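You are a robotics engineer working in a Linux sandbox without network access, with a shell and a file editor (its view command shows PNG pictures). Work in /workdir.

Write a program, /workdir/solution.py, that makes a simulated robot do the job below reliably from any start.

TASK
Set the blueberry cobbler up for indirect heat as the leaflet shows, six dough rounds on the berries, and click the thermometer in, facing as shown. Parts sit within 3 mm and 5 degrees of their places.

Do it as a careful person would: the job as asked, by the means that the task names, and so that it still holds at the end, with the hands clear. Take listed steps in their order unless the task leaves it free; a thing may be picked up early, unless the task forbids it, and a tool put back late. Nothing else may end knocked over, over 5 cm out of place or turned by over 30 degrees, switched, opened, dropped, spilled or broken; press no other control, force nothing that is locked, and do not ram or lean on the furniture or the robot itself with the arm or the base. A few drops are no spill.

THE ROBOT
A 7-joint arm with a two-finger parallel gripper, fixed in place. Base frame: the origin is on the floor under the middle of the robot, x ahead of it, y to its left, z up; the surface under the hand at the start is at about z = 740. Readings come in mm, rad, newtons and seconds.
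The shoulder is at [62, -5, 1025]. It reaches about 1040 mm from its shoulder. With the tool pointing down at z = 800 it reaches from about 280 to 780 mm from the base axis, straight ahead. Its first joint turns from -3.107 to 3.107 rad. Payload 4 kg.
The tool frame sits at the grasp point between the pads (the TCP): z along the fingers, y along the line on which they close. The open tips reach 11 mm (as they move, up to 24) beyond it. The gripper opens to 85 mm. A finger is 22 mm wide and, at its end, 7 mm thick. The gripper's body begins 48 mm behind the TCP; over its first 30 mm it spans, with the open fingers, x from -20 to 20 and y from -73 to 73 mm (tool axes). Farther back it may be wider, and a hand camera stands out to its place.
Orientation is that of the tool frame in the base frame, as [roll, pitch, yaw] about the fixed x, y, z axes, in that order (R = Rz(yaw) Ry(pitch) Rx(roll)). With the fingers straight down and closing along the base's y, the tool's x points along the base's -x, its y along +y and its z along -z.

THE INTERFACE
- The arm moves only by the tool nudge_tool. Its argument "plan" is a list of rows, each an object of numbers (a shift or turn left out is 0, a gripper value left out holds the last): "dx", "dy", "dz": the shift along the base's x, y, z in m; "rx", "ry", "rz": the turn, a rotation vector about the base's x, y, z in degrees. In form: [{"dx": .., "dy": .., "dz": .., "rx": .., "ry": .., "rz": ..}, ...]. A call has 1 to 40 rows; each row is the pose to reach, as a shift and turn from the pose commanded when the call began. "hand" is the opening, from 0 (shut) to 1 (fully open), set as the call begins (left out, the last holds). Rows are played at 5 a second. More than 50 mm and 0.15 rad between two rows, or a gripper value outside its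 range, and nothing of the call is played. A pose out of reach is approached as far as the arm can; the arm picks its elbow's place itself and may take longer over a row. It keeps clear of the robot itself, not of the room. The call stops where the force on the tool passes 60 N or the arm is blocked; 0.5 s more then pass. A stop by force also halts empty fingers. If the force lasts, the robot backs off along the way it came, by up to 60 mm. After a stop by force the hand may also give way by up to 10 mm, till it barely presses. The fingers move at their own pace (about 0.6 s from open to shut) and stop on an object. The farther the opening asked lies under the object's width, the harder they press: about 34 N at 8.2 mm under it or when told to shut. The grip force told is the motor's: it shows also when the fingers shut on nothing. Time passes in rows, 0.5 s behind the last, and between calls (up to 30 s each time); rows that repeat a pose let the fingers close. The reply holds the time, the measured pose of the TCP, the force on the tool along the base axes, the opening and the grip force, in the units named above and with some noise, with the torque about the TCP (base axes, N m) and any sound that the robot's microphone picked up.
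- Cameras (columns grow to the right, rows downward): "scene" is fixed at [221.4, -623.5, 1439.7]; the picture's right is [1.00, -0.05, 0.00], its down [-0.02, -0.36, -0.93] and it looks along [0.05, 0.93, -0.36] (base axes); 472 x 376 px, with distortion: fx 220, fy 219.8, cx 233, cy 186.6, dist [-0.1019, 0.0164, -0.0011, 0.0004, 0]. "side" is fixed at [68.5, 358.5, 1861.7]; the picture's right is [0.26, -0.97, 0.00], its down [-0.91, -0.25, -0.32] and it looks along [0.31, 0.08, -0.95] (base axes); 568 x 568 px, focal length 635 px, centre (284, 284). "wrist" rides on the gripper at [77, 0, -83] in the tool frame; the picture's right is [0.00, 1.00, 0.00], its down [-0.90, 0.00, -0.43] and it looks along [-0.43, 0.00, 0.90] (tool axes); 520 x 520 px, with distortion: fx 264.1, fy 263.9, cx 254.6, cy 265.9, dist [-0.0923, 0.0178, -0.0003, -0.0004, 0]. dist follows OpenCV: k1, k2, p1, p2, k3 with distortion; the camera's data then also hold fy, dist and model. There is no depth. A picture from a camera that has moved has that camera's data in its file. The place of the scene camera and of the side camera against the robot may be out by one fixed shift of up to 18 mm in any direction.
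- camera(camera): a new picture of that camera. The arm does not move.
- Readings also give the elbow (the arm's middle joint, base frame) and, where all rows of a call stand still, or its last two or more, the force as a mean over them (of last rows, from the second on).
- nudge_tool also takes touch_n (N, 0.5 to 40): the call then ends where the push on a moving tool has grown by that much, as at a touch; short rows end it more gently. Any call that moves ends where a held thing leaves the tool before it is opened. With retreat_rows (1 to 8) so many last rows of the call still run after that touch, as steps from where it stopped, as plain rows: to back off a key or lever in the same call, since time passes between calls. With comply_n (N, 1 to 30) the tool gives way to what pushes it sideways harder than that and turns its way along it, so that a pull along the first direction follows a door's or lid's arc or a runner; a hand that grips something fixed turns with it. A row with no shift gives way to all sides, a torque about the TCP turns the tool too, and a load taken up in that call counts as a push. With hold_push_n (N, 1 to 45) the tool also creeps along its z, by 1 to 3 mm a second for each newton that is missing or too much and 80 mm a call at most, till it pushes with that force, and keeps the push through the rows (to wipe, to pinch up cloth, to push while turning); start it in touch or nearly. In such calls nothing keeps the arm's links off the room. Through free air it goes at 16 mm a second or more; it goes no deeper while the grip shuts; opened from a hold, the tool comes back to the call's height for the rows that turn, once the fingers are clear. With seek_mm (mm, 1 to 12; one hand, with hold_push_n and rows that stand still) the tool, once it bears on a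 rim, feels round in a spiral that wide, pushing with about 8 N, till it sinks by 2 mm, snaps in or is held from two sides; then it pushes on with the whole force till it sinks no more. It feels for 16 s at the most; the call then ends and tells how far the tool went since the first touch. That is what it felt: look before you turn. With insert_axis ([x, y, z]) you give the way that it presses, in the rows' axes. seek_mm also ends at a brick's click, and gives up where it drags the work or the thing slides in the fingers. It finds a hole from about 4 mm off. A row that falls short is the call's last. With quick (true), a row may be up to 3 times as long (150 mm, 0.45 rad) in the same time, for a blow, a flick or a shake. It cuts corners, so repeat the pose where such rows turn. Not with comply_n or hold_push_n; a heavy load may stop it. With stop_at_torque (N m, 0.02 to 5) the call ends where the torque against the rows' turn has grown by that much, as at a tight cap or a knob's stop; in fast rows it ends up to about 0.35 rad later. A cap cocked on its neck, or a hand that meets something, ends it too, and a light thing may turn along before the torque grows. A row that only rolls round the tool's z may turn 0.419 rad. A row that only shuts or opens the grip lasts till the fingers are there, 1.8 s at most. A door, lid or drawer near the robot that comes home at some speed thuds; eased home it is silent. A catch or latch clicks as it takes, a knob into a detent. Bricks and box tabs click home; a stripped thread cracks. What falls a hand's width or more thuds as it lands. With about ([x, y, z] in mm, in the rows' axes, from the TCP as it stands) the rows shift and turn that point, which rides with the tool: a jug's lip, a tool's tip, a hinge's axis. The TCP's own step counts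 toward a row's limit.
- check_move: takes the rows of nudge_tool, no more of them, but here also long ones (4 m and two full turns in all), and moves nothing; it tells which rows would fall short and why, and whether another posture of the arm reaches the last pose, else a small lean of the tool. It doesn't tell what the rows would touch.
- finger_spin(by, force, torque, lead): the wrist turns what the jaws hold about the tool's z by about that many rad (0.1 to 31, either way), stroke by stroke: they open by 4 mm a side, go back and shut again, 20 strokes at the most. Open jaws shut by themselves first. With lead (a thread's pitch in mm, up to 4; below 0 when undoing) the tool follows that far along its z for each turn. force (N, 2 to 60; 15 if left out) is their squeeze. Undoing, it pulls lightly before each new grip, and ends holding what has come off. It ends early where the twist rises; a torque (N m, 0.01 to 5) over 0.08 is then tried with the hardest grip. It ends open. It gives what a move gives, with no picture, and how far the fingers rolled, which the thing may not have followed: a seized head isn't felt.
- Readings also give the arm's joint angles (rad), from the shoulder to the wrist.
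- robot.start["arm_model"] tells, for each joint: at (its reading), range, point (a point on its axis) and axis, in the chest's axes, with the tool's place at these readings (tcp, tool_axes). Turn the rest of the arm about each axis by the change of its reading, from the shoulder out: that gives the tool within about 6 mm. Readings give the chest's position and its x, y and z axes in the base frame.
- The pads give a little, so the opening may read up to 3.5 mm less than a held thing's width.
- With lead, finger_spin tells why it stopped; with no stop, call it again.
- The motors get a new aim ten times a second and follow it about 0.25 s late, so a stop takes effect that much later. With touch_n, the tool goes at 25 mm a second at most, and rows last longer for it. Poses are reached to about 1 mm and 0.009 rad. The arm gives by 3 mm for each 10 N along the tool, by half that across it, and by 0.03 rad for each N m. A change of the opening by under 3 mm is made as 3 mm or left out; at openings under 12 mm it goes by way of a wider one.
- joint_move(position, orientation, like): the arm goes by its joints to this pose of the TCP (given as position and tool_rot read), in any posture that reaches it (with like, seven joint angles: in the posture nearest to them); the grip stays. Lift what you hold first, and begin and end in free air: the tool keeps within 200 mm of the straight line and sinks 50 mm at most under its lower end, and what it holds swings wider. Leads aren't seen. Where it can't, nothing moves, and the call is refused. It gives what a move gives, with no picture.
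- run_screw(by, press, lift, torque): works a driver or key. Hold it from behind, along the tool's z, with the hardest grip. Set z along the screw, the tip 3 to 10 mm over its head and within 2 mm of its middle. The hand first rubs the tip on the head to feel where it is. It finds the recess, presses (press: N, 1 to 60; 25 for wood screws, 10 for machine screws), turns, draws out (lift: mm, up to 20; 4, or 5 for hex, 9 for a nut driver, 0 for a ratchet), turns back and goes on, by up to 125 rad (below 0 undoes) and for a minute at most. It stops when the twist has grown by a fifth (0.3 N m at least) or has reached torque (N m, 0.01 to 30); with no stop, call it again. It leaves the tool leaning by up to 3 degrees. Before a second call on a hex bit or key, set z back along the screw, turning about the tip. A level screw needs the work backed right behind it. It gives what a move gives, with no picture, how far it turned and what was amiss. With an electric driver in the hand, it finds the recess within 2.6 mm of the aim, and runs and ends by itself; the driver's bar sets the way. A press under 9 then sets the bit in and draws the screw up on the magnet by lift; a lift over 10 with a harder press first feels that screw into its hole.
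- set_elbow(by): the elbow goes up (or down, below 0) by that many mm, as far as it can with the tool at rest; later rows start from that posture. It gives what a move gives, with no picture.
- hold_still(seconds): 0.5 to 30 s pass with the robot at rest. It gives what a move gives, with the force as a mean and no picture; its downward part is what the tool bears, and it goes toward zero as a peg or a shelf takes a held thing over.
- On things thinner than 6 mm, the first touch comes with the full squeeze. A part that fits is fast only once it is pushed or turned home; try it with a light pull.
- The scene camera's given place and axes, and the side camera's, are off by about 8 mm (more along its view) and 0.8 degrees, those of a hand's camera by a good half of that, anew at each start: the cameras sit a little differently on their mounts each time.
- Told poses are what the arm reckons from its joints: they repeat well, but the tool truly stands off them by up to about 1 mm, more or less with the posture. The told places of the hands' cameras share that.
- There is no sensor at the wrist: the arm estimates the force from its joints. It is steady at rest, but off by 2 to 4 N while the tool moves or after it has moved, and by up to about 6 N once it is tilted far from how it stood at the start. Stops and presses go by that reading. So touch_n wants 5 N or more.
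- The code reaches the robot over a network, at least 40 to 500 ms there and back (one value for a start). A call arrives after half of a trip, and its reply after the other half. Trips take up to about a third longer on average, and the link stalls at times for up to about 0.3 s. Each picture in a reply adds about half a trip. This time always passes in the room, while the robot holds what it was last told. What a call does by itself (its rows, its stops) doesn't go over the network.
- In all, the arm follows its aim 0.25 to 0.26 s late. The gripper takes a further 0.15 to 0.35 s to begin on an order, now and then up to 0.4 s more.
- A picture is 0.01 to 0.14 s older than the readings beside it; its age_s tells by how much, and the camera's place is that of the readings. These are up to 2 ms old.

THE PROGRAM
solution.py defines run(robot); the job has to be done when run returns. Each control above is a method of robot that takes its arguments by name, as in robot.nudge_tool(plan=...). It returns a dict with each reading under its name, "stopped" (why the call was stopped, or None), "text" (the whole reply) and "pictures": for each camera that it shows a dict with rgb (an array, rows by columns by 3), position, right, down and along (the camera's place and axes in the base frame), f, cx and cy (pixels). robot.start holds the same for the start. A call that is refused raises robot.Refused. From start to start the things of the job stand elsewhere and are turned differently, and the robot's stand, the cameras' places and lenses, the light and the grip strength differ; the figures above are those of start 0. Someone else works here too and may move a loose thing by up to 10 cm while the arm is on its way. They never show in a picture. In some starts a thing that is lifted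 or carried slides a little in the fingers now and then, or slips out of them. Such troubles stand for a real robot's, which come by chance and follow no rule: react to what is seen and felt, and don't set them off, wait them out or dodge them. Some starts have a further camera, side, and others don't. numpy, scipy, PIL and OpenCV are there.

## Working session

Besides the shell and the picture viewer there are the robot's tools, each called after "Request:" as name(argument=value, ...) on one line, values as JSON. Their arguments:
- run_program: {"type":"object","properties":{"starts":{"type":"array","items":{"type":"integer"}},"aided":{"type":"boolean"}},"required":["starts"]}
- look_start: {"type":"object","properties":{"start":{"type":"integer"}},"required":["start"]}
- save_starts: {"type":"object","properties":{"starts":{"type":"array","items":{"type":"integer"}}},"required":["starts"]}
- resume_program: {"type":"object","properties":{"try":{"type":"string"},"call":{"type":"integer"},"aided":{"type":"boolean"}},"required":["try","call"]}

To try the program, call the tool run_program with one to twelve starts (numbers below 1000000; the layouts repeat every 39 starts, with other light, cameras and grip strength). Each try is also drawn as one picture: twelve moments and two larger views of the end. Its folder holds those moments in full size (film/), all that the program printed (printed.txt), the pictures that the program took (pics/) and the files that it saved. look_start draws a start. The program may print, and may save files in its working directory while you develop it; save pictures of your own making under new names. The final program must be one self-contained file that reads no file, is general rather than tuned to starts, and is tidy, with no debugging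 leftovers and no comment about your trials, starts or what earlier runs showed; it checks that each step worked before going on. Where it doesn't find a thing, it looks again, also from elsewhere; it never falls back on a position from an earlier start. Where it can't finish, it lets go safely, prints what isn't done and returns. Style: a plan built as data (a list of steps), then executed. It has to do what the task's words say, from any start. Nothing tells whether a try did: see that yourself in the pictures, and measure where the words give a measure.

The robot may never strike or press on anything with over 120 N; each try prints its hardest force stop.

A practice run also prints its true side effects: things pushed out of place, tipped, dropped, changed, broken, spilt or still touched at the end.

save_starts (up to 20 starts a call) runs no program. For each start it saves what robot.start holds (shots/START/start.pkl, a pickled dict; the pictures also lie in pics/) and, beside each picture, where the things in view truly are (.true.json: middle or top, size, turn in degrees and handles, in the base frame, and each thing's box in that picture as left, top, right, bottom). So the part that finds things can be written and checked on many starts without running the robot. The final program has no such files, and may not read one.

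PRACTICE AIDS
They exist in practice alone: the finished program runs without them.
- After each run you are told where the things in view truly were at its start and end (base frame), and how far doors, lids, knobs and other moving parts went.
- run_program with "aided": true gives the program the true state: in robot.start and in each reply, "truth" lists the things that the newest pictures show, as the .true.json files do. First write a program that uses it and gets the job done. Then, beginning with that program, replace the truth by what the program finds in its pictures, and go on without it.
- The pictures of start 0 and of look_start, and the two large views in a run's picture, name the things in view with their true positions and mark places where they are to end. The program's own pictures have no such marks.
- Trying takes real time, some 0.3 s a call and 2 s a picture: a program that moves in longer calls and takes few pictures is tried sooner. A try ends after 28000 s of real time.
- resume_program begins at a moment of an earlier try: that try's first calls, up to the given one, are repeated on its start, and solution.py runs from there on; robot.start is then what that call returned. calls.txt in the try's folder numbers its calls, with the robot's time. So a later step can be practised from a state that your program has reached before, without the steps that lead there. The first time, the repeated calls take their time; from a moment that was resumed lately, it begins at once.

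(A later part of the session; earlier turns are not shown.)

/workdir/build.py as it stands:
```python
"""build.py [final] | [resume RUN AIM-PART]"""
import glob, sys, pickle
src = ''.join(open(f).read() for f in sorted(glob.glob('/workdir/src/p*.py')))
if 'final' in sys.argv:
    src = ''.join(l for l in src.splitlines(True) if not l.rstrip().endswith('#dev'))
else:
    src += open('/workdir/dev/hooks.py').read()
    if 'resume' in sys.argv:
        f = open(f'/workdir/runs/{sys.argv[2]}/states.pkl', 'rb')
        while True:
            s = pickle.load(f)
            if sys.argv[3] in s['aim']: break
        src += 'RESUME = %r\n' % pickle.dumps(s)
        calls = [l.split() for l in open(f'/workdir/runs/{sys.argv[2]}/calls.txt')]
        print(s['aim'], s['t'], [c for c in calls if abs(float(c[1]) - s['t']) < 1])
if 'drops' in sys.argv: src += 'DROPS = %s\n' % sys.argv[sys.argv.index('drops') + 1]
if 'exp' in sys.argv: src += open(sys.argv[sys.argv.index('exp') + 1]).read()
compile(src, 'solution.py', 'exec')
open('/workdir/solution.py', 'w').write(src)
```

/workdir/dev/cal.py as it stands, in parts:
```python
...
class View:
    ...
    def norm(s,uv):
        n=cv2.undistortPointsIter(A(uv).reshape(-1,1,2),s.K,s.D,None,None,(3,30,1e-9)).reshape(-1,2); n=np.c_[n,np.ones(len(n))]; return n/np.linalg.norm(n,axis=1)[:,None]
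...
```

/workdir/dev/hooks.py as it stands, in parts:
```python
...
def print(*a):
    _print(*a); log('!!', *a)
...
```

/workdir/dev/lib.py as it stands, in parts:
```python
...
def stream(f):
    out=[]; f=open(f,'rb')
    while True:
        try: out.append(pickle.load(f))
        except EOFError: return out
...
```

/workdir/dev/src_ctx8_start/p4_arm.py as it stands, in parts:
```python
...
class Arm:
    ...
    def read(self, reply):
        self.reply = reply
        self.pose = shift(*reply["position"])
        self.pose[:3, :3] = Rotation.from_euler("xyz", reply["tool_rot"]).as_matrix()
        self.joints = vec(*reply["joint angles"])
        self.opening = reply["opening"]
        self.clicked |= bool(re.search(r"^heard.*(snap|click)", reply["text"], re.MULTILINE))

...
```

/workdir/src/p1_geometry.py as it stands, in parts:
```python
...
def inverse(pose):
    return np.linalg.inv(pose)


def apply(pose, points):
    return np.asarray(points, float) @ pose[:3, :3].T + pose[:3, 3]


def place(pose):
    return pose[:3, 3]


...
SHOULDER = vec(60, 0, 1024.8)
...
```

View /workdir/runs/047_start74/film.png

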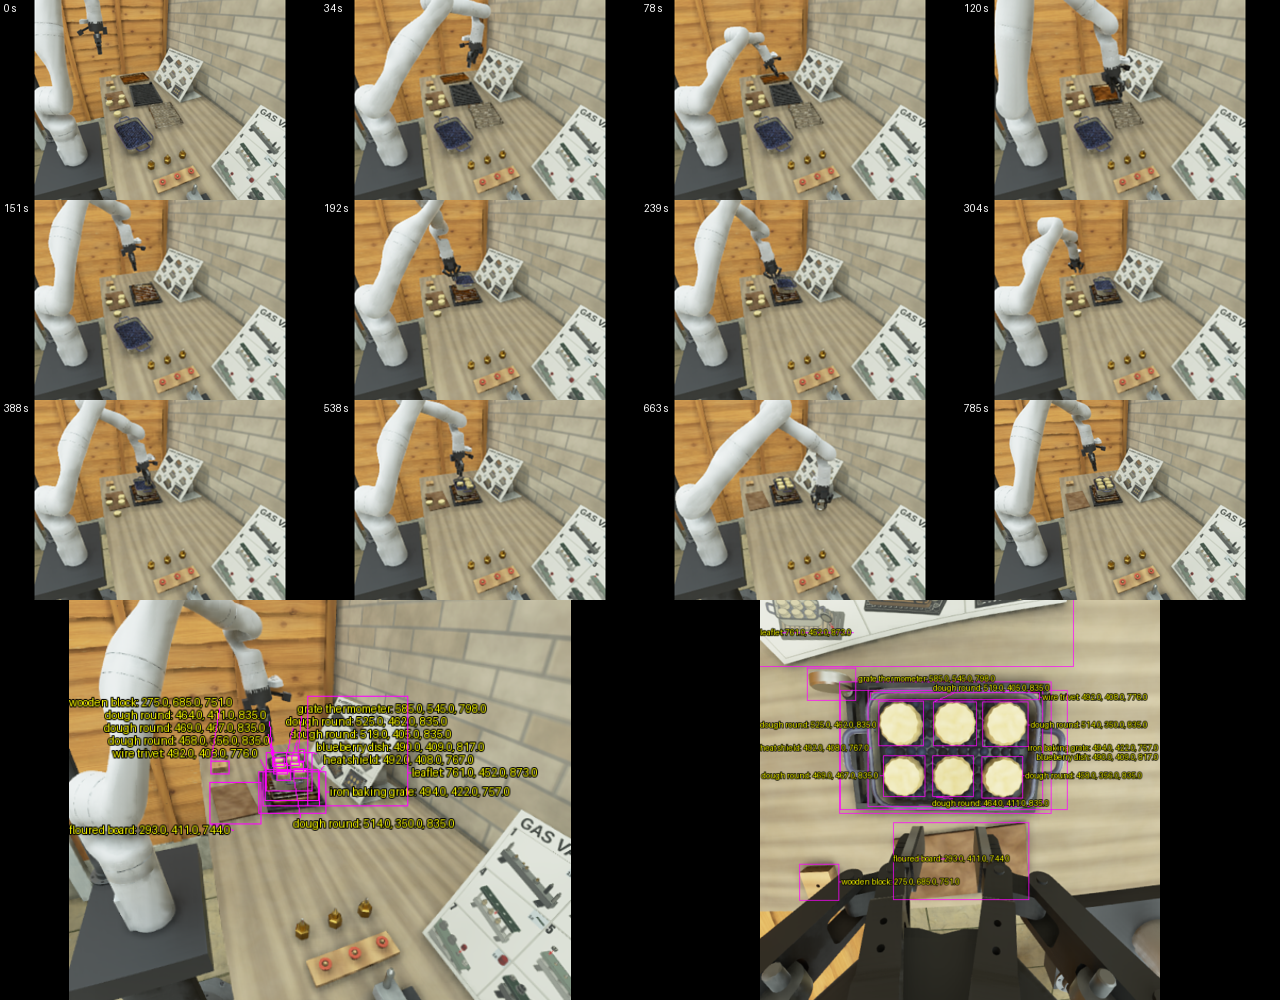

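```bash
cd /workdir && cat > dev/chk.py <<'EOF'
"""stdin lines: start | gx gy ga | sx sy sa | tx ty ta | dx dy da | 12 round coords | thx thy tha"""
import sys, numpy as np
for l in sys.stdin:
    if not l.strip(): continue
    n,g,s,t,d,r,h=[np.array(p.split(),float) for p in l.split('|')]
    a=np.radians(g[2]); R=np.array([[np.cos(a),np.sin(a)],[-np.sin(a),np.cos(a)]])
    L=lambda p:R@(p[:2]-g[:2])+(14,0)
    A=lambda p,m=180:(p[2]-g[2]+m/2)%m-m/2
    rs=[L(p) for p in r.reshape(6,2)]; sp=[(np.clip(np.round(p[0]/56),-1,1)*56,np.sign(p[1])*28) for p in rs]
    assert len(set(sp))==6
    rd=[np.hypot(*(p-q)) for p,q in zip(rs,sp)]; rel=[np.hypot(*(p-q-L(d))) for p,q in zip(rs,sp)]
    print(int(n[0]),'shield %.1f a%d trivet %.1f a%d dish %.1f a%d (on trivet %.1f) rounds max %.1f (in dish %.1f) thermo %.1f a%d'%(np.hypot(*L(s)),A(s),np.hypot(*L(t)),A(t),np.hypot(*L(d)),A(d),np.hypot(*(L(d)-L(t))),max(rd),max(rel),np.hypot(*(L(h)-(144.5,-78))),A(h,360)))
EOF
python3 dev/chk.py <<'EOF'
73 | 556 425 -90 | 557 438 90 | 556 440 -89 | 557 440 90 | 585 495 529 496 530 384 585 440 530 440 584 384 | 478 293 -89
74 | 494 422 84 | 492 408 84 | 492 408 -96 | 490 409 -95 | 458 356 519 405 469 467 525 462 464 411 514 350 | 585 545 84
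75 | 516 -443 -179 | 531 -443 -179 | 531 -443 1 | 530 -442 1 | 474 -470 474 -415 529 -415 587 -469 530 -471 585 -413 | 384 -367 -179
76 | 523 -423 -179 | 537 -424 -179 | 538 -423 1 | 537 -422 1 | 593 -395 482 -396 537 -396 538 -451 482 -451 595 -450 | 391 -348 -179
77 | 480 435 -90 | 480 450 -90 | 481 450 -90 | 482 451 -90 | 509 394 454 394 509 506 508 450 453 507 453 451 | 402 305 -90
78 | 545 508 -91 | 546 521 89 | 547 521 -91 | 544 522 89 | 518 522 572 521 572 466 518 580 516 467 573 577 | 465 378 -91
79 | 547 419 -88 | 548 434 92 | 547 434 92 | 546 433 92 | 517 489 521 377 518 432 574 434 576 377 573 491 | 474 286 -88
80 | 497 439 -92 | 497 454 88 | 498 454 -92 | 496 453 88 | 523 396 466 399 470 511 525 452 526 509 468 454 | 414 311 -92
81 | 452 -446 177 | 466 -446 -3 | 466 -447 177 | 466 -447 -3 | 467 -418 464 -475 412 -416 523 -423 521 -478 408 -471 | 325 -362 178
82 | 691 158 -91 | 692 172 89 | 692 172 -91 | 692 172 88 | 665 229 662 116 721 227 720 170 664 172 718 115 | 610 29 -91
EOF
```

```text
73 shield 1.4 a0 trivet 1.0 a1 dish 1.4 a0 (on trivet 1.0) rounds max 2.2 (in dish 1.0) thermo 1.5 a1
74 shield 0.5 a0 trivet 0.5 a0 dish 2.7 a1 (on trivet 2.2) rounds max 1.7 (in dish 2.1) thermo 1.4 a0
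75 shield 1.0 a0 trivet 1.0 a0 dish 0.8 a0 (on trivet 1.4) rounds max 1.8 (in dish 1.1) thermo 0.3 a0
76 shield 1.2 a0 trivet 1.0 a0 dish 0.8 a0 (on trivet 1.4) rounds max 1.5 (in dish 2.1) thermo 0.7 a0
77 shield 1.0 a0 trivet 1.4 a0 dish 2.8 a0 (on trivet 1.4) rounds max 2.2 (in dish 2.2) thermo 0.5 a0
78 shield 1.3 a0 trivet 2.0 a0 dish 1.2 a0 (on trivet 3.2) rounds max 1.5 (in dish 2.1) thermo 0.9 a0
79 shield 1.8 a0 trivet 1.1 a0 dish 0.5 a0 (on trivet 1.4) rounds max 1.2 (in dish 1.4) thermo 0.4 a0
80 shield 1.1 a0 trivet 1.1 a0 dish 1.5 a0 (on trivet 2.2) rounds max 1.8 (in dish 1.1) thermo 0.6 a0
81 shield 0.7 a0 trivet 0.3 a0 dish 0.3 a0 (on trivet 0.0) rounds max 1.3 (in dish 1.2) thermo 1.0 a1
82 shield 0.8 a0 trivet 0.8 a0 dish 0.8 a-1 (on trivet 0.0) rounds max 1.7 (in dish 1.5) thermo 0.7 a0
```

```bash
cd /workdir && cat dev/t70.py; for d in runs/04[45]_*; do echo $d; sed -n '/^== the dish/,/^== the front middle/p' $d/log.txt | grep -E "hold|lowered|sits dish|beneath|!!" | cut -c1-170; done | head -130
```

```text
"""true errors of shield/trivet/dish at step boundaries"""
import sys; A=sys.argv[1:]
exec(open('/workdir/dev/lib.py').read())
rows=[]
for d in sorted(glob.glob('/workdir/runs/'+A[0]+'*')):
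    try: St=stream(d+'/states.pkl'); D=stream(d+'/shots.pkl')
    except Exception: continue
    if 'DROPS = {}' not in open(d+'/solution.py').read() or not St or St[0]['aim'][:7]!='finding': continue
    def at(t):
        T={}
        for s in D:
            if s['t']<=t+.01:
                for x in s['truth']: T[x['name']]=x
        return T
    def err(T,key):
        g=[v for k,v in T.items() if 'baking' in k]; x=[v for k,v in T.items() if key in k]
        if not g or not x: return vec(np.nan,np.nan)
        G=tpose(g[0]); e=apply(inverse(G),x[0]['centre'])[:2]; return e-(14*np.sign(e[0]),0)
    ts={s['aim']:s['t'] for s in St}
    try: a=ts['the dish on the trivet']; b=ts['the front middle dough round']; 
    except KeyError: continue
    T1,T2,T3=at(a),at(b),at(1e9)
    r=[err(T1,'shield'),err(T3,'shield'),err(T1,'trivet'),err(T2,'trivet'),err(T3,'trivet'),err(T3,'dish')]
    rows.append([np.hypot(*v) for v in r]+[np.hypot(*(r[4]-r[1])),np.hypot(*(r[5]-r[4])),np.hypot(*(r[4]-r[2]))])
    print(d.split('/')[-1],*[v.round(1) for v in r],np.round(rows[-1][-3:],1))
print(np.nanpercentile(rows,[50,90,100],axis=0))
runs/044_start39
  #29 hold (0.72 False [ 0.4 -0.6 -1.5] [ 0.6  0.1 -0.5]) 3.60 28.40 err [ 0.8 -0.9  0.1] yaw 0.4 truetilt 0
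  #30 hold (0.59 False [ 0.8 -0.   2.9] [-0.2 -0.1  0.2]) 4.00 28.20 err [ 1.7  0.5 -2.3] yaw -0.4 truetilt 0
  lowered [-0.1  0.3 -0.2] [ 0.3  0.5 -0.4] 2.00 4.00 28.40
  #31 sits dish (0 0) 0.93 miss 1.23 [-0.4 -0.9] err [-0.3 -0.6  1.5] yaw -0.1 truetilt 0
  #32 beneath trivet 0.93 [ 0.2 -0.1] miss 1.35 err [-0.8 -0.7  0.5] yaw -0.4 truetilt 0 before err [-0.7 -0.5  0.5] yaw -0.4 truetilt 0
runs/044_start42
  #40 hold (0.65 False [ 1.  -0.6  1.7] [-0.8  0.7 -0.6]) 3.50 30.60 err [-1.9  0.5 -1.7] yaw 0.6 truetilt 1
  #41 hold (0.60 False [ 1.9 -0.1  0.4] [ 0.1 -0.2  0. ]) 3.50 30.60 err [ 1.4 -0.7 -1. ] yaw 0.3 truetilt 1
  lowered [ 0.2 -0.   0.1] [ 0.6 -0.2 -0.2] 0.10 3.50 30.90
  #42 sits dish (0 0) 0.91 miss 1.66 [-1.6  0.3] err [-0.1  0.3  1. ] yaw -0.3 truetilt 0
  #43 beneath trivet 0.95 [ 0.8 -0.4] miss 1.49 err [ 0.1 -0.  -0.1] yaw 0.2 truetilt 0 before err [ 0.9 -0.5 -0.1] yaw 0.2 truetilt 0
runs/044_start53
  #64 hold (0.52 False [0.9 0.1 0.6] [-0.  -0.1  0.3]) 3.50 32.90 err [ 1.9  0.5 -2.3] yaw -0.4 truetilt 1
  #65 hold (0.49 False [ 1.4  0.2 -0. ] [-0.5 -1.   0.1]) 3.50 32.50 err [ 1.5  0.3 -1.6] yaw 0.3 truetilt 1
  lowered [0.8 0.3 0.6] [ 1.1 -0.3 -0.3] 1.10 3.50 32.10
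  #66 sits dish (0 0) 0.94 miss 0.61 [0.5 0.4] err [-0.2  0.1  1.2] yaw -0.2 truetilt 0
  #67 beneath trivet 0.75 [ 1.8 -0.3] miss 2.03 err [ 0.1 -0.2 -0.7] yaw -0.8 truetilt 0 before err [ 1.8 -0.6 -0.8] yaw -0.2 truetilt 0
runs/044_start54
  #29 hold (0.60 False [ 1.3 -0.4  0.2] [-0.4  0.3 -0.2]) 3.50 36.00 err [-1.1  0.2 -1.5] yaw 0.5 truetilt 1
  #30 hold (0.75 False [ 0.5 -0.9 -0.3] [-0.5  0.5 -0.4]) 3.50 36.30 err [ 0.7  1.4 -0.9] yaw 0.9 truetilt 1
  lowered [-0.8  0.3 -0.6] [-0.3 -0.  -0.4] 1.10 3.50 35.80
  #31 sits dish (0 0) 0.96 miss 1.18 [ 0.3 -1.1] err [ 0.1 -0.3  0. ] yaw 0.3 truetilt 0
  #32 beneath trivet 0.70 [1.9 0.4] miss 2.07 err [-1.2 -0.5 -1.3] yaw 0.0 truetilt 0 before err [ 0.6 -0.1 -1.3] yaw 0.0 truetilt 0
runs/044_start55
  #42 hold (0.75 False [ 1.1 -0.6 -0.3] [-0.6  0.3 -0.1]) 3.50 34.70 err [-0.6 -1.8  0.5] yaw -0.3 truetilt 1
  #43 hold (0.56 False [ 0.5  0.  -1.8] [ 0.6 -0.3  0.3]) 3.50 36.00 err [-0.2  0.2  1.1] yaw -0.7 truetilt 1
  lowered [0.7 0.1 0.7] [-0.2  0.2 -0.5] 3.80 3.50 35.70
  #44 sits dish (0 0) 0.89 miss 1.54 [-1.1 -1. ] err [-0.8 -0.4  2.7] yaw -0.3 truetilt 0
  #45 beneath trivet 0.99 [-0.5 -0. ] miss 1.76 err [-0.7 -0.9  0.8] yaw 0.4 truetilt 0 before err [-1.1 -1.2  0.8] yaw 0.4 truetilt 0
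runs/044_start56
  #46 hold (0.69 False [ 0.2 -0.3  0.1] [-0.5  0.7 -0.4]) 3.60 38.40 err [-0.1  0.   0.2] yaw 0.4 truetilt 1
  #47 hold (0.59 False [ 0.1 -0.1  0.9] [-0.6  0.5 -0.3]) 3.60 38.20 err [ 0.2 -0.3 -0.9] yaw 0.8 truetilt 1
  lowered [-0.7  0.5 -0.7] [ 0.4  0.4 -0.4] 0.60 3.60 38.20
  #48 sits dish (0 0) 0.79 miss 0.84 [0.2 0.8] err [0.4 0.7 0.6] yaw 0.5 truetilt 0
  #49 beneath trivet 0.98 [ 0.2 -0.4] miss 1.26 err [-0.3  1.7  0.6] yaw -0.3 truetilt 0 before err [-0.1  1.2  0.6] yaw -0.5 truetilt 0
runs/044_start57
  #23 hold (0.71 False [ 0.3 -0.2  1.7] [-0.9  0.  -0.5]) 3.60 35.50 err [-0.6 -1.7 -1.7] yaw 1.0 truetilt 1
  #24 hold (0.62 False [-0.4 -0.1 -0.1] [-0.5  0.2 -0.2]) 3.60 34.70 err [ 0.1  0.6 -0.2] yaw 0.1 truetilt 1
  lowered [-0.3 -0.3 -0.5] [ 0.2  0.6 -0.5] -1.70 3.60 35.10
  #25 sits dish (0 0) 0.78 miss 1.75 [ 1.1 -1.4] err [ 0.6 -1.3  0.1] yaw 0.5 truetilt 0
  #26 beneath trivet 0.99 [ 0.4 -0.2] miss 0.97 err [-0.3 -0.8  0.1] yaw -0.0 truetilt 0 before err [-0.1 -0.4  0.1] yaw 0.0 truetilt 0
runs/044_start64
  #29 hold (0.65 False [ 0.5 -0.6  0.1] [-0.4  0.8 -0.4]) 3.70 30.00 err [-1.5 -0.3 -0.9] yaw 0.9 truetilt 1
  #30 hold (0.52 False [-0.9 -0.9  1. ] [-0.6  0.8 -0.7]) 3.70 29.60 err [-0.1 -0.2 -1.6] yaw 1.1 truetilt 1
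  lowered [-1.4  0.4 -0.7] [ 0.  -1.  -0.3] 0.10 3.70 29.30
  #31 sits dish (0 0) 0.88 miss 2.27 [-1.1 -2. ] err [-1.  -0.5  1.3] yaw 0.4 truetilt 0
  #32 beneath trivet 0.99 [0.1 0.2] miss 0.92 err [-0.5  0.5  0.1] yaw 0.2 truetilt 0 before err [-0.4  0.7  0.1] yaw 0.2 truetilt 0
  #35 hold (0.57 False [-1.  -0.9  0.4] [-0.9  0.6 -0.7]) 3.70 29.20 err [-0.2  0.2 -1. ] yaw 0.8 truetilt 1
  #36 hold (0.48 False [ 0.4 -0.2  1.8] [ 2.3  0.1 -0.3]) 4.40 30.40 err [ 0.8 -0.5 -1.8] yaw 0.3 truetilt 2
  lowered [-0.7 -1.7  4.8] [ 0.1 -0.4  0.2] 2.70 3.70 29.60
  #37 sits dish (0 0) 0.90 miss 1.06 [-0.8  0.5] err [-0.1  0.5  1.9] yaw -0.1 truetilt 0
  #38 beneath trivet 1.00 [-0.  -0.1] miss 0.84 err [-0.4  0.5  0.1] yaw 0.1 truetilt 0 before err [-0.5  0.5  0.1] yaw 0.2 truetilt 0
runs/045_start59
  #23 hold (0.72 False [ 0.4 -0.4 -1.3] [-0.2 -0.2 -0.2]) 3.60 32.20 err [ 0.3 -0.3 -0.7] yaw 0.0 truetilt 1
  #24 hold (0.60 False [ 0.7 -0.5  0.4] [-0.7  0.2 -0.3]) 3.60 32.60 err [-0.4  1.1 -2. ] yaw 0.1 truetilt 1
  lowered [-0.5 -0.4 -0.8] [ 0.3 -0.2 -0.9] -0.30 3.60 32.50
  #25 sits dish (0 0) 0.96 miss 1.32 [-0.4 -1.3] err [-0.8 -0.1  0.6] yaw -0.3 truetilt 0
  #26 beneath trivet 0.96 [0.5 0. ] miss 1.07 err [-1.  -1.  -0.5] yaw -0.4 truetilt 0 before err [-1.  -0.5 -0.5] yaw -0.4 truetilt 0
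runs/045_start60
  #26 hold (0.63 False [ 0.1 -0.3  0.9] [-0.6  0.6 -0.4]) 3.60 37.40 err [-0.8 -0.9 -1.4] yaw 0.2 truetilt 1
  #27 hold (0.77 False [-0.8 -0.8 -1.2] [-0.1  0.7 -0.4]) 3.60 37.20 err [-0.2  1.1  0.2] yaw 0.0 truetilt 1
  lowered [-0.7 -0.6 -0.1] [1.2 0.6 0. ] 0.40 3.60 37.50
  #28 sits dish (0 0) 0.91 miss 1.10 [0.7 0. ] err [-0.1 -1.   0.9] yaw -0.4 truetilt 0
  #29 beneath trivet 0.96 [ 0.4 -0.4] miss 1.36 err [-1.4 -0.5 -0.5] yaw -0.4 truetilt 0 before err [-0.8 -0.5 -0.5] yaw -0.4 truetilt 0
runs/045_start61
  #23 hold (0.59 False [ 0.1 -0.7  1.3] [ 0.5  0.8 -0.4]) 3.90 28.00 err [ 0.2 -2.  -1.2] yaw 0.2 truetilt 0
  #24 hold (0.57 False [-1.  -0.7  2.3] [ 0.4  0.6 -0.6]) 3.90 27.70 err [ 1.  -0.  -1.8] yaw 0.3 truetilt 1
  lowered [ 0.4 -1.1  0.5] [ 0.2 -0.3 -0.1] 1.70 3.90 27.90
  #25 sits dish (0 0) 0.78 miss 1.79 [-0.4 -1.8] err [-0.4 -0.2  1.9] yaw -0.4 truetilt 0
  #26 beneath trivet 0.84 [ 0.3 -0.3] miss 1.89 err [-0.7 -1.2  0.2] yaw -0.4 truetilt 0 before err [-0.4 -0.9  0.2] yaw -0.4 truetilt 0
runs/045_start63
  #23 hold (0.67 False [ 0.4 -0.4 -0.6] [ 4.8  0.4 -0.3]) 4.80 26.80 err [-0.3 -0.1  0.1] yaw 0.3 truetilt 4
  #24 hold (0.54 False [-0.5 -0.2  0.9] [ 5.9  0.2 -0.3]) 5.30 27.40 err [-0.1 -0.2 -0.6] yaw -0.1 truetilt 6
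  lowered [-0.6 -4.8 12.3] [-0.8 -0.1  0.4] 1.90 4.10 25.80
  #25 sits dish (0 0) 0.94 miss 1.76 [-1.7  0.4] err [-1.   0.5  2.4] yaw 0.2 truetilt 0
  #26 beneath trivet 0.99 [ 0.  -0.3] miss 1.34 err [-0.6  1.4  0.8] yaw -0.3 truetilt 0 before err [-0.6  1.1  0.8] yaw -0.3 truetilt 0
runs/045_start65
  #23 hold (0.64 False [ 0.7 -1.   3.6] [-2.   0.  -0.1]) 3.50 32.60 err [-1.2  0.5 -3.1] yaw 0.4 truetilt 1
  #24 hold (0.70 False [0.5 0.  3.8] [-1.8 -0.4  0.2]) 3.50 32.10 err [ 0.7 -2.3 -3.5] yaw -0.4 truetilt 1
  lowered [ 0.3  1.3 -0.1] [ 0.2 -1.2 -0.5] -0.90 3.50 32.80
  #25 sits dish (0 0) 0.80 miss 2.28 [-1.8 -1.4] err [-1.1 -0.7 -0.1] yaw 0.3 truetilt 0
  #26 beneath trivet 0.98 [0.  0.1] miss 1.33 err [-1.3  0.3 -0.1] yaw -0.3 truetilt 0 before err [-1.2  0.5 -0.1] yaw -0.1 truetilt 0
  #29 hold (0.64 False [0.8 0.  3.2] [-1.1 -0.4  0.2]) 3.50 32.10 err [ 0.8 -1.8 -3. ] yaw 0.1 truetilt 1
  #30 hold (0.66 False [ 0.6 -0.   3.4] [-1.3 -0.6  0.1]) 3.50 32.80 err [ 0.1 -1.5 -2.2] yaw -0.4 truetilt 1
  lowered [ 0.4  0.9 -0.1] [ 0.3  0.6 -0. ] -2.40 3.50 32.20
  #32 beneath trivet 0.97 [0.1 0.2] miss 1.43 err [-1.4  0.1 -0.1] yaw -0.4 truetilt 0 before err [-1.3  0.3 -0.1] yaw -0.3 truetilt 0
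  #35 hold (0.66 False [0.9 0.  3.8] [-1.5 -0.5  0.2]) 3.50 31.80 err [-0.2 -2.2 -2.6] yaw -0.4 truetilt 1
  #36 hold (0.64 False [ 1.  -0.   3.4] [-1.5 -0.5  0.2]) 3.50 32.20 err [ 0.  -2.  -2.6] yaw -0.4 truetilt 1
  lowered [ 0.3  1.1 -0.1] [ 0.2  0.6 -0.4] -2.90 3.50 31.80
  #37 sits dish (0 0) 0.85 miss 0.61 [-0.5  0.4] err [-0.9 -0.6  1. ] yaw -0.1 truetilt 0
  #38 beneath trivet 0.98 [-0.3 -0.2] miss 1.15 err [-1.1  0.3 -0.1] yaw -0.2 truetilt 0 before err [-1.4  0.1 -0.1] yaw -0.4 truetilt 0
runs/045_start66
  #26 hold (0.62 False [ 0.9 -0.4  1. ] [-0.8  0.1 -0.6]) 3.60 34.50 err [-0.9 -1.6 -2.9] yaw 0.4 truetilt 1
  #27 hold (0.57 False [ 0.6 -0.   0.1] [-0.4 -0.3  0.2]) 3.60 34.10 err [ 0.9  0.2 -2.4] yaw -0.4 truetilt 1
  lowered [-0.3  0.4 -0.5] [ 0.6  0.8 -0.5] -0.40 3.60 34.40
  #28 sits dish (0 0) 0.76 miss 1.53 [ 1.3 -0.9] err [ 0.2 -0.9 -0.8] yaw -0.2 truetilt 0
  #29 beneath trivet 0.99 [ 0.4 -0.3] miss 1.02 err [-0.6 -0.8 -0.8] yaw -0.2 truetilt 0 before err [-0.3 -0.4 -0.8] yaw -0.2 truetilt 0
runs/045_start67
  #23 hold (0.76 False [ 0.6 -0.5 -0.5] [ 0.2  0.3 -0.2]) 3.50 32.30 err [-0.3 -1.2 -0.9] yaw -0.0 truetilt 1
  #24 hold (0.59 False [ 0.7 -0.3  1.8] [-0.6  0.7 -0.5]) 3.50 32.70 err [ 1.  -1.1 -1.7] yaw 1.0 truetilt 1
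  lowered [-1.2  0.3 -0.6] [ 0.5  0.6 -0. ] -0.40 3.50 32.50
  #25 sits dish (0 0) 0.76 miss 0.93 [0.7 0.3] err [ 1.6 -0.7  0.2] yaw 0.2 truetilt 0
  #26 beneath trivet 0.88 [ 0.4 -0.3] miss 1.10 err [ 0.1 -0.3  0.2] yaw 0.5 truetilt 0 before err [ 0.6 -0.6  0.2] yaw 0.4 truetilt 0
runs/045_start68
  #23 hold (0.71 False [ 1.  -0.6  0.4] [-0.2  0.2 -0.5]) 3.60 30.90 err [ 0.  -1.1 -0.9] yaw 0.2 truetilt 1
  #24 hold (0.76 False [-0.3 -1.1  0.6] [-0.6  0.3 -0.4]) 3.60 30.80 err [-1.   0.9 -0.8] yaw 0.2 truetilt 1
  lowered [-0.4 -0.6 -0.6] [ 0.5  0.5 -0.1] -0.50 3.60 30.70
  #25 sits dish (0 0) 0.86 miss 2.41 [ 1.8 -1.6] err [ 0.1 -0.7 -0.2] yaw 0.3 truetilt 0
  #26 beneath trivet 1.00 [-0.3 -0.3] miss 0.98 err [-0.4  0.  -0.2] yaw 0.2 truetilt 0 before err [-0.1 -0.3 -0.2] yaw 0.2 truetilt 0
  #29 hold (0.83 False [-0.5 -1.   0.7] [-0.8  0.3 -0.6]) 3.60 30.00 err [-1.   0.7 -1.6] yaw 0.8 truetilt 1
  #30 hold (0.69 False [-1.1 -1.1  0.2] [-0.2  0.4 -0.7]) 3.60 30.50 err [-0.4  1.2 -1. ] yaw 0.4 truetilt 1
  lowered [-0.1 -1.1 -0.3] [-0.1 -0.2 -0.3] -1.10 3.60 30.40
  #31 sits dish (0 0) 0.92 miss 0.44 [-0.2 -0.3] err [ 0.  -0.6  0.9] yaw 0.6 truetilt 0
  #32 beneath trivet 1.00 [-0.   0.6] miss 1.13 err [-0.8  0.1 -0.2] yaw 0.3 truetilt 0 before err [-1.4  0.  -0.2] yaw 0.2 truetilt 0
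```

```bash
cd /workdir && python3 build.py && cat dev/lib.py | head -40; cat > dev/t80.py <<'EOF'
"""measured minus true, relative to the grate, of shield/trivet/dish/rounds at the end of aided runs"""
import sys; A=sys.argv[1:]
exec(open('/workdir/dev/lib.py').read())
E={}
for d in sorted(sum((glob.glob('/workdir/runs/'+a+'*') for a in A),[])):
    try: St=stream(d+'/states.pkl'); D=stream(d+'/shots.pkl')
    except Exception: continue
    if not St or St[-1]['aim'] is not None or not D[-1]['truth']: continue
    T=D[-1]['truth']; g=[t for t in T if 'baking' in t['name']][0]
    th=St[-1]['things']; G=th[0][1]; Gt=G.copy(); Gt[:2,3]=g['centre'][:2]
    away=1 if G[:3,1]@(place(G)-SHOULDER)>0 else -1
    row=[]
    for name,pose,spot in th:
        key={'heat shield':'shield','trivet':'trivet','dish':'dish','dough round':'round'}.get(name)
        if not key: continue
        L=[t for t in T if key in t['name']]
        if not L: continue
        t=min(L,key=lambda t:np.linalg.norm(place(pose)[:2]-t['centre'][:2]))
        m=apply(inverse(G),place(pose))[:2]; tr=apply(inverse(Gt),t['centre'])[:2]
        E.setdefault(key,[]).append(np.r_[(m-tr)*away,(tr-(-14+spot[0],spot[1]))*away])
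        if key!='round': row.append('%s %s %s'%(key,E[key][-1][:2],E[key][-1][2:]))
    print(d[14:],(place(G)-g['centre'])[:2]@G[:2,:2]*away,*row)
for k,v in E.items():
    v=np.array(v); print(k,len(v),'meas err mean',v[:,:2].mean(0).round(2).tolist(),'sd',v[:,:2].std(0).round(2).tolist(),'true mean',v[:,2:].mean(0).round(2).tolist(),'sd',v[:,2:].std(0).round(2).tolist(),'max',np.hypot(*v[:,2:].T).max().round(1))
EOF
python3 dev/t80.py 039 04 | cut -c1-170
```

```text
import pickle,glob,sys,time,os
exec(''.join(open(f).read() for f in sorted(glob.glob('/workdir/src/p[12]*.py'))))
np.set_printoptions(precision=2,suppress=True,linewidth=200)
def oldmount(x): return twist(np.r_[x[:3],np.degrees(x[3:]/100)])
def dataset(f,mount=None):
    d=pickle.load(open(f,'rb')); S={k:Shot(v['pic'],85.2,mount) for k,v in d.items()}; T={}
    for v in d.values():
        for t in v['truth']: T[(t['name'],tuple(t['centre']))]=t
    return S,list(T.values())
FILES=sorted(glob.glob('/workdir/runs/01[45]_*/data.pkl'))
def tr(T,n): return [t for t in T if n in t['name']]
def tpose(t,z=740): return shift(*t['centre'][:2],z)@turn('z',t['yaw'])
def show(shot,items,size=480,S=4,gain=1.,pad=12,matches=True,text=''):
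    im=cv2.resize(np.clip(255*(shot.rgb/255)**(1/gain),0,255).astype('u1'),None,fx=S,fy=S,interpolation=cv2.INTER_CUBIC); U=[]
    for shape,pose in items:
        for e in shape.edges: U.append(shot.project(apply(pose,e.points)))
    U=(np.vstack(U)+.5)*S-.5; lo=np.clip(U.min(0)-pad*S,0,500*S).astype(int); hi=np.clip(U.max(0)+pad*S,20*S,520*S).astype(int); hi=np.maximum(hi,lo+20)
    im=im[lo[1]:hi[1],lo[0]:hi[0]]; k=size/max(im.shape[:2]); im=cv2.resize(im,None,fx=k,fy=k,interpolation=cv2.INTER_AREA)
    for u in (U-lo)*k: cv2.circle(im,tuple(int(c*16) for c in np.clip(u,-9999,9999)),14,(255,0,0),-1,cv2.LINE_AA,4)
    o=np.zeros((size,size,3),'u1'); o[:im.shape[0],:im.shape[1]]=im[:size,:size]; cv2.putText(o,text,(3,14),0,.5,(255,0,255),1); return o
def sheet(ims,n,f='/workdir/dev/v2.png'):
    ims=list(ims)
    while len(ims)%n: ims.append(ims[0]*0)
    cv2.imwrite(f,np.vstack([np.hstack(ims[i:i+n]) for i in range(0,len(ims),n)])[...,::-1])
_M={}
def calibrated(f):
    p='/workdir/dev/mounts.pkl'; M=pickle.load(open(p,'rb')) if os.path.exists(p) else {}
    if f not in M:
        S,T=dataset(f); M[f]=find_mount([s for k,s in S.items() if k[0] in 'gz' or k in ('s0','s1','s2','start')]); pickle.dump(M,open(p,'wb'))
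    return dataset(f,M[f])
def stream(f):
    out=[]; f=open(f,'rb')
    while True:
        try: out.append(pickle.load(f))
        except EOFError: return out
def shots_of(run):
    D=stream(f'/workdir/runs/{run}/shots.pkl'); mount=D[-1]['mount']; S={}
    for d in D:
        pic=dict(d['pic']); pic['rgb']=cv2.imdecode(pic['rgb'],1)
        s=Shot(pic,d['opening'],mount); s.truth=d['truth']; s.arm=d['tool']; s.t=d['t']; S[d['n']]=s
039_start15 [-0.67 -0.67] shield [ 0.98 -0.46] [0.05 1.57] dish [ 0.74 -0.41] [-0.03 -0.43] trivet [ 1.66 -1.15] [-1.95  1.65]
039_start19 [-1.19 -1.02] shield [ 0.63 -0.34] [-1.03  0.15] dish [ 1.36 -0.17] [-0.03  0.2 ] trivet [ 1.06 -0.81] [-1.09  1.15]
040_start23 [-0.88 -1.21] shield [ 0.8  -0.38] [-1.03 -0.39] dish [ 0.7  -0.78] [-0.03 -0.43] trivet [ 0.97 -0.34] [0.01 0.57]
042_start25 [ 0.76 -0.79] shield [ 0.51 -0.37] [-1.    0.01] dish [0.91 0.87] [-0.   -1.99] trivet [0.12 0.8 ] [-1.    0.01]
043_start27 [-0.18  0.68] shield [ 0.4  -0.61] [0.   1.02] dish [ 0.59 -0.01] [-1.    1.02] trivet [ 1.13 -0.6 ] [0.   2.02]
043_start32 [0.18 0.63] shield [ 0.85 -0.75] [0.01 0.56] dish [ 0.39 -0.81] [1.05 1.52] trivet [ 1.05 -0.39] [ 0.97 -0.48]
043_start37 [-0.44  0.44] shield [ 0.4  -0.35] [0.02 1.25] dish [1.42 0.11] [-1.    0.26] trivet [ 1.5  -1.36] [0.04 2.25]
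043_start38 [-0.44 -0.01] shield [0.35 0.42] [ 1. -0.] dish [ 1.01 -0.56] [ 0. -1.] trivet [ 1.41 -0.15] [ 0. -0.]
043_start57 [-0.16 -0.25] shield [1.05 0.04] [0.01 0.49] dish [ 0.48 -0.28] [0.01 0.49] trivet [ 7.34 -0.21] [-5.95  1.69]
043_start58 [0.2  0.95] shield [ 0.9  -1.19] [-0.09  1.18] dish [0.59 0.2 ] [0.91 1.23] trivet [-0.51 -1.03] [-0.15  2.17]
043_start62 [0.02 1.34] shield [ 0.9  -1.11] [0.05 1.54] dish [ 1.09 -0.14] [0.01 0.54] trivet [ 1.38 -1.57] [0.09 2.54]
044_start39 [-0.45  0.03] shield [ 0.67 -1.38] [-0.02  0.74] dish [ 1.05 -0.13] [ 0.   -0.26] trivet [ 1.18 -0.83] [-1.   -0.27]
044_start42 [0.05 0.49] shield [-0.72 -1.16] [ 1.02 -0.64] dish [ 0.68 -0.94] [0.97 0.36] trivet [ 0.87 -0.42] [ 0.02 -0.69]
044_start53 [-1.28  0.2 ] shield [-0.02 -2.18] [-0.03  0.24] dish [ 1.49 -0.55] [-2.03  0.13] trivet [1.58 0.01] [ 0.02 -0.76]
044_start54 [-0.75 -0.18] shield [ 0.97 -0.8 ] [-1.03 -0.39] dish [0.96 0.59] [-0.99  0.61] trivet [2.33 0.77] [-1.03 -0.39]
044_start55 [-0.21  0.45] shield [ 1.43 -2.09] [-1.56 -0.12] dish [ 0.92 -0.77] [0.56 0.6 ] trivet [ 1.32 -0.33] [-1.56 -0.12]
044_start56 [-0.37 -1.1 ] shield [ 0.49 -1.78] [-0.04  0.04] dish [-0.16  0.23] [ 0.03 -0.95] trivet [ 0.77 -0.55] [-0.04  0.04]
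044_start57 [-0.19 -0.27] shield [ 0.54 -1.92] [0.04 1.48] dish [0.77 0.41] [0.01 0.48] trivet [ 0.93 -0.02] [0.01 0.48]
044_start64 [0.12 0.24] shield [ 0.94 -1.52] [-1.    1.04] dish [-0.01 -0.74] [1.   0.04] trivet [ 0.32 -0.77] [0.   1.04]
045_start59 [-0.26 -0.71] shield [0.84 0.18] [ 0.01 -0.51] dish [0.36 0.12] [ 1.01 -0.47] trivet [ 1.29 -0.2 ] [-0.03  0.49]
045_start60 [0.19 0.64] shield [-0.25 -0.41] [-0.84 -0.8 ] dish [0.14 0.31] [-0.85  0.62] trivet [ 1.16 -1.29] [-1.56 -0.1 ]
045_start61 [-0.29  0.55] shield [-0.45 -0.39] [1.01 0.37] dish [ 0.55 -0.87] [1.01 0.37] trivet [ 1.48 -1.26] [0.01 0.4 ]
045_start63 [ 0.15 -0.4 ] shield [0.12 0.02] [-1.02 -0.54] dish [ 0.72 -0.07] [ 0.98 -0.6 ] trivet [ 0.42 -1.02] [0.01 0.43]
045_start65 [0.42 0.46] shield [ 0.54 -0.64] [-1.    0.01] dish [ 0.04 -0.05] [-0.   -0.99] trivet [ 0.68 -0.81] [0.   0.01]
045_start66 [-0.03 -0.34] shield [0.58 0.41] [1.   1.01] dish [-0.26  0.11] [0.   1.01] trivet [ 0.81 -0.25] [0.   1.01]
045_start67 [-0.67  0.41] shield [-0.59  0.08] [1.01 0.49] dish [-0.75  0.18] [-0.03 -0.47] trivet [ 0.54 -0.05] [-0.03 -0.47]
045_start68 [-0.5  -0.68] shield [0.58 0.62] [-1.    0.37] dish [1.34 0.66] [-1.02 -0.63] trivet [ 0.42 -0.09] [0.03 1.35]
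046_start69 [ 0.05 -1.12] shield [-0.19  1.09] [-0.05 -1.62] dish [-0.9   0.78] [-0.99  0.41] trivet [-0.04 -0.08] [-1.99  0.44]
046_start70 [0.2  0.63] shield [-0.39 -0.27] [ 0.97 -0.33] dish [0.05 0.41] [1.02 0.67] trivet [ 0.1  -0.23] [0.02 0.73]
046_start71 [-0.79 -0.34] shield [-0.1   0.15] [-0.03 -0.42] dish [1.29 0.27] [-0.99  0.62] trivet [-0.85  0.19] [0.01 0.58]
046_start72 [ 0.03 -0.13] shield [-0.28  0.1 ] [ 0.96 -0.25] dish [ 0.55 -0.7 ] [ 0.96 -0.25] trivet [-0.07 -1.17] [2.02 0.69]
shield 31 meas err mean [0.4, -0.55] sd [0.54, 0.8] true mean [-0.12, 0.24] sd [0.76, 0.76] max 1.6
dish 31 meas err mean [0.58, -0.09] sd [0.59, 0.51] true mean [0.02, 0.09] sd [0.8, 0.75] max 2.0
trivet 31 meas err mean [1.04, -0.49] sd [1.33, 0.57] true mean [-0.46, 0.6] sd [1.28, 0.89] max 6.2
round 186 meas err mean [0.46, -0.28] sd [0.42, 0.51] true mean [-0.14, 0.25] sd [0.82, 0.89] max 2.8
```

```bash
cd /workdir && cat > dev/t81.py <<'EOF'
"""absolute errors of the grate at step boundaries and of the parts at the end, in the front frame"""
import sys; A=sys.argv[1:]
exec(open('/workdir/dev/lib.py').read())
E={}
for d in sorted(sum((glob.glob('/workdir/runs/'+a+'*') for a in A),[])):
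    try: St=stream(d+'/states.pkl'); D=stream(d+'/shots.pkl')
    except Exception: continue
    if not St or St[-1]['aim'] is not None or not D[-1]['truth']: continue
    T=D[-1]['truth']; g=[t for t in T if 'baking' in t['name']][0]
    G=St[-1]['things'][0][1]; away=1 if G[:3,1]@(place(G)-SHOULDER)>0 else -1; R=G[:2,:2]*away
    for s in St:
        if s['things']: E.setdefault('grate before '+str(s['aim'])[:25],[]).append(np.r_[(place(s['things'][0][1])-g['centre'])[:2]@R,s['table']-740])
    for name,pose,spot in St[-1]['things']:
        key={'heat shield':'shield','trivet':'trivet','dish':'dish','dough round':'round'}.get(name)
        L=[t for t in T if key and key in t['name']]
        if not L: continue
        t=min(L,key=lambda t:np.linalg.norm(place(pose)[:2]-t['centre'][:2]))
        E.setdefault(key+str(spot),[]).append(np.r_[(place(pose)-t['centre'])[:2]@R,0])
for k,v in E.items():
    v=np.array(v); print(k.ljust(40),len(v),np.median(v,0).round(2).tolist(),v.mean(0).round(2).tolist(),'sd',v.std(0).round(2).tolist())
EOF
python3 dev/t81.py 03 04
```

```text
grate before the thermometer clicked i   55 [-0.02, -0.05, -0.24] [-0.13, -0.11, -0.2] sd [0.53, 0.64, 0.47]
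grate before the last look over the co   55 [-0.02, -0.05, -0.24] [-0.13, -0.11, -0.2] sd [0.53, 0.64, 0.47]
grate before None                        55 [-0.03, -0.16, -0.24] [-0.11, -0.11, -0.2] sd [0.49, 0.63, 0.47]
shield(0, 0)                             55 [0.22, -0.21, 0.0] [0.32, -0.49, 0.0] sd [0.76, 0.78, 0.0]
dish(0, 0)                               55 [0.46, -0.23, 0.0] [0.47, -0.18, 0.0] sd [0.58, 0.64, 0.0]
trivet(0, 0)                             55 [0.74, -0.46, 0.0] [0.7, -0.53, 0.0] sd [1.14, 0.71, 0.0]
round(56, 28)                            55 [0.48, -0.18, 0.0] [0.33, -0.24, 0.0] sd [0.58, 0.61, 0.0]
round(0, 28)                             55 [0.39, 0.08, 0.0] [0.37, 0.05, 0.0] sd [0.5, 0.59, 0.0]
round(-56, -28)                          55 [0.28, -0.41, 0.0] [0.32, -0.44, 0.0] sd [0.57, 0.59, 0.0]
round(0, -28)                            55 [0.38, -0.56, 0.0] [0.33, -0.73, 0.0] sd [0.54, 0.57, 0.0]
round(56, -28)                           55 [0.24, -0.25, 0.0] [0.28, -0.35, 0.0] sd [0.49, 0.6, 0.0]
round(-56, 28)                           55 [0.39, -0.35, 0.0] [0.36, -0.36, 0.0] sd [0.54, 0.57, 0.0]
grate before freeing the parts to be l   52 [0.12, 0.06, -0.24] [0.09, -0.02, -0.2] sd [0.52, 0.61, 0.47]
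grate before the heat shield on the gr   52 [0.12, 0.06, -0.24] [0.09, -0.02, -0.2] sd [0.52, 0.61, 0.47]
grate before the trivet in the shield    52 [0.02, -0.01, -0.24] [-0.03, -0.06, -0.2] sd [0.54, 0.64, 0.47]
grate before the dish on the trivet      52 [0.0, -0.07, -0.24] [-0.04, -0.05, -0.2] sd [0.54, 0.58, 0.47]
grate before the front middle dough ro   53 [-0.02, 0.08, -0.24] [-0.07, -0.08, -0.19] sd [0.52, 0.59, 0.47]
grate before the front left dough roun   53 [-0.01, -0.09, -0.24] [-0.13, -0.12, -0.19] sd [0.49, 0.6, 0.47]
grate before the front right dough rou   53 [-0.11, -0.02, -0.24] [-0.19, -0.06, -0.19] sd [0.51, 0.63, 0.47]
grate before the back middle dough rou   53 [-0.1, -0.03, -0.24] [-0.12, -0.07, -0.19] sd [0.52, 0.64, 0.47]
grate before the back left dough round   53 [-0.1, -0.05, -0.24] [-0.13, -0.1, -0.19] sd [0.51, 0.62, 0.47]
grate before the back right dough roun   53 [-0.0, -0.19, -0.24] [-0.11, -0.11, -0.19] sd [0.51, 0.63, 0.47]
grate before a look over the six round   42 [-0.12, -0.01, -0.2] [-0.2, -0.04, -0.2] sd [0.47, 0.57, 0.47]
```

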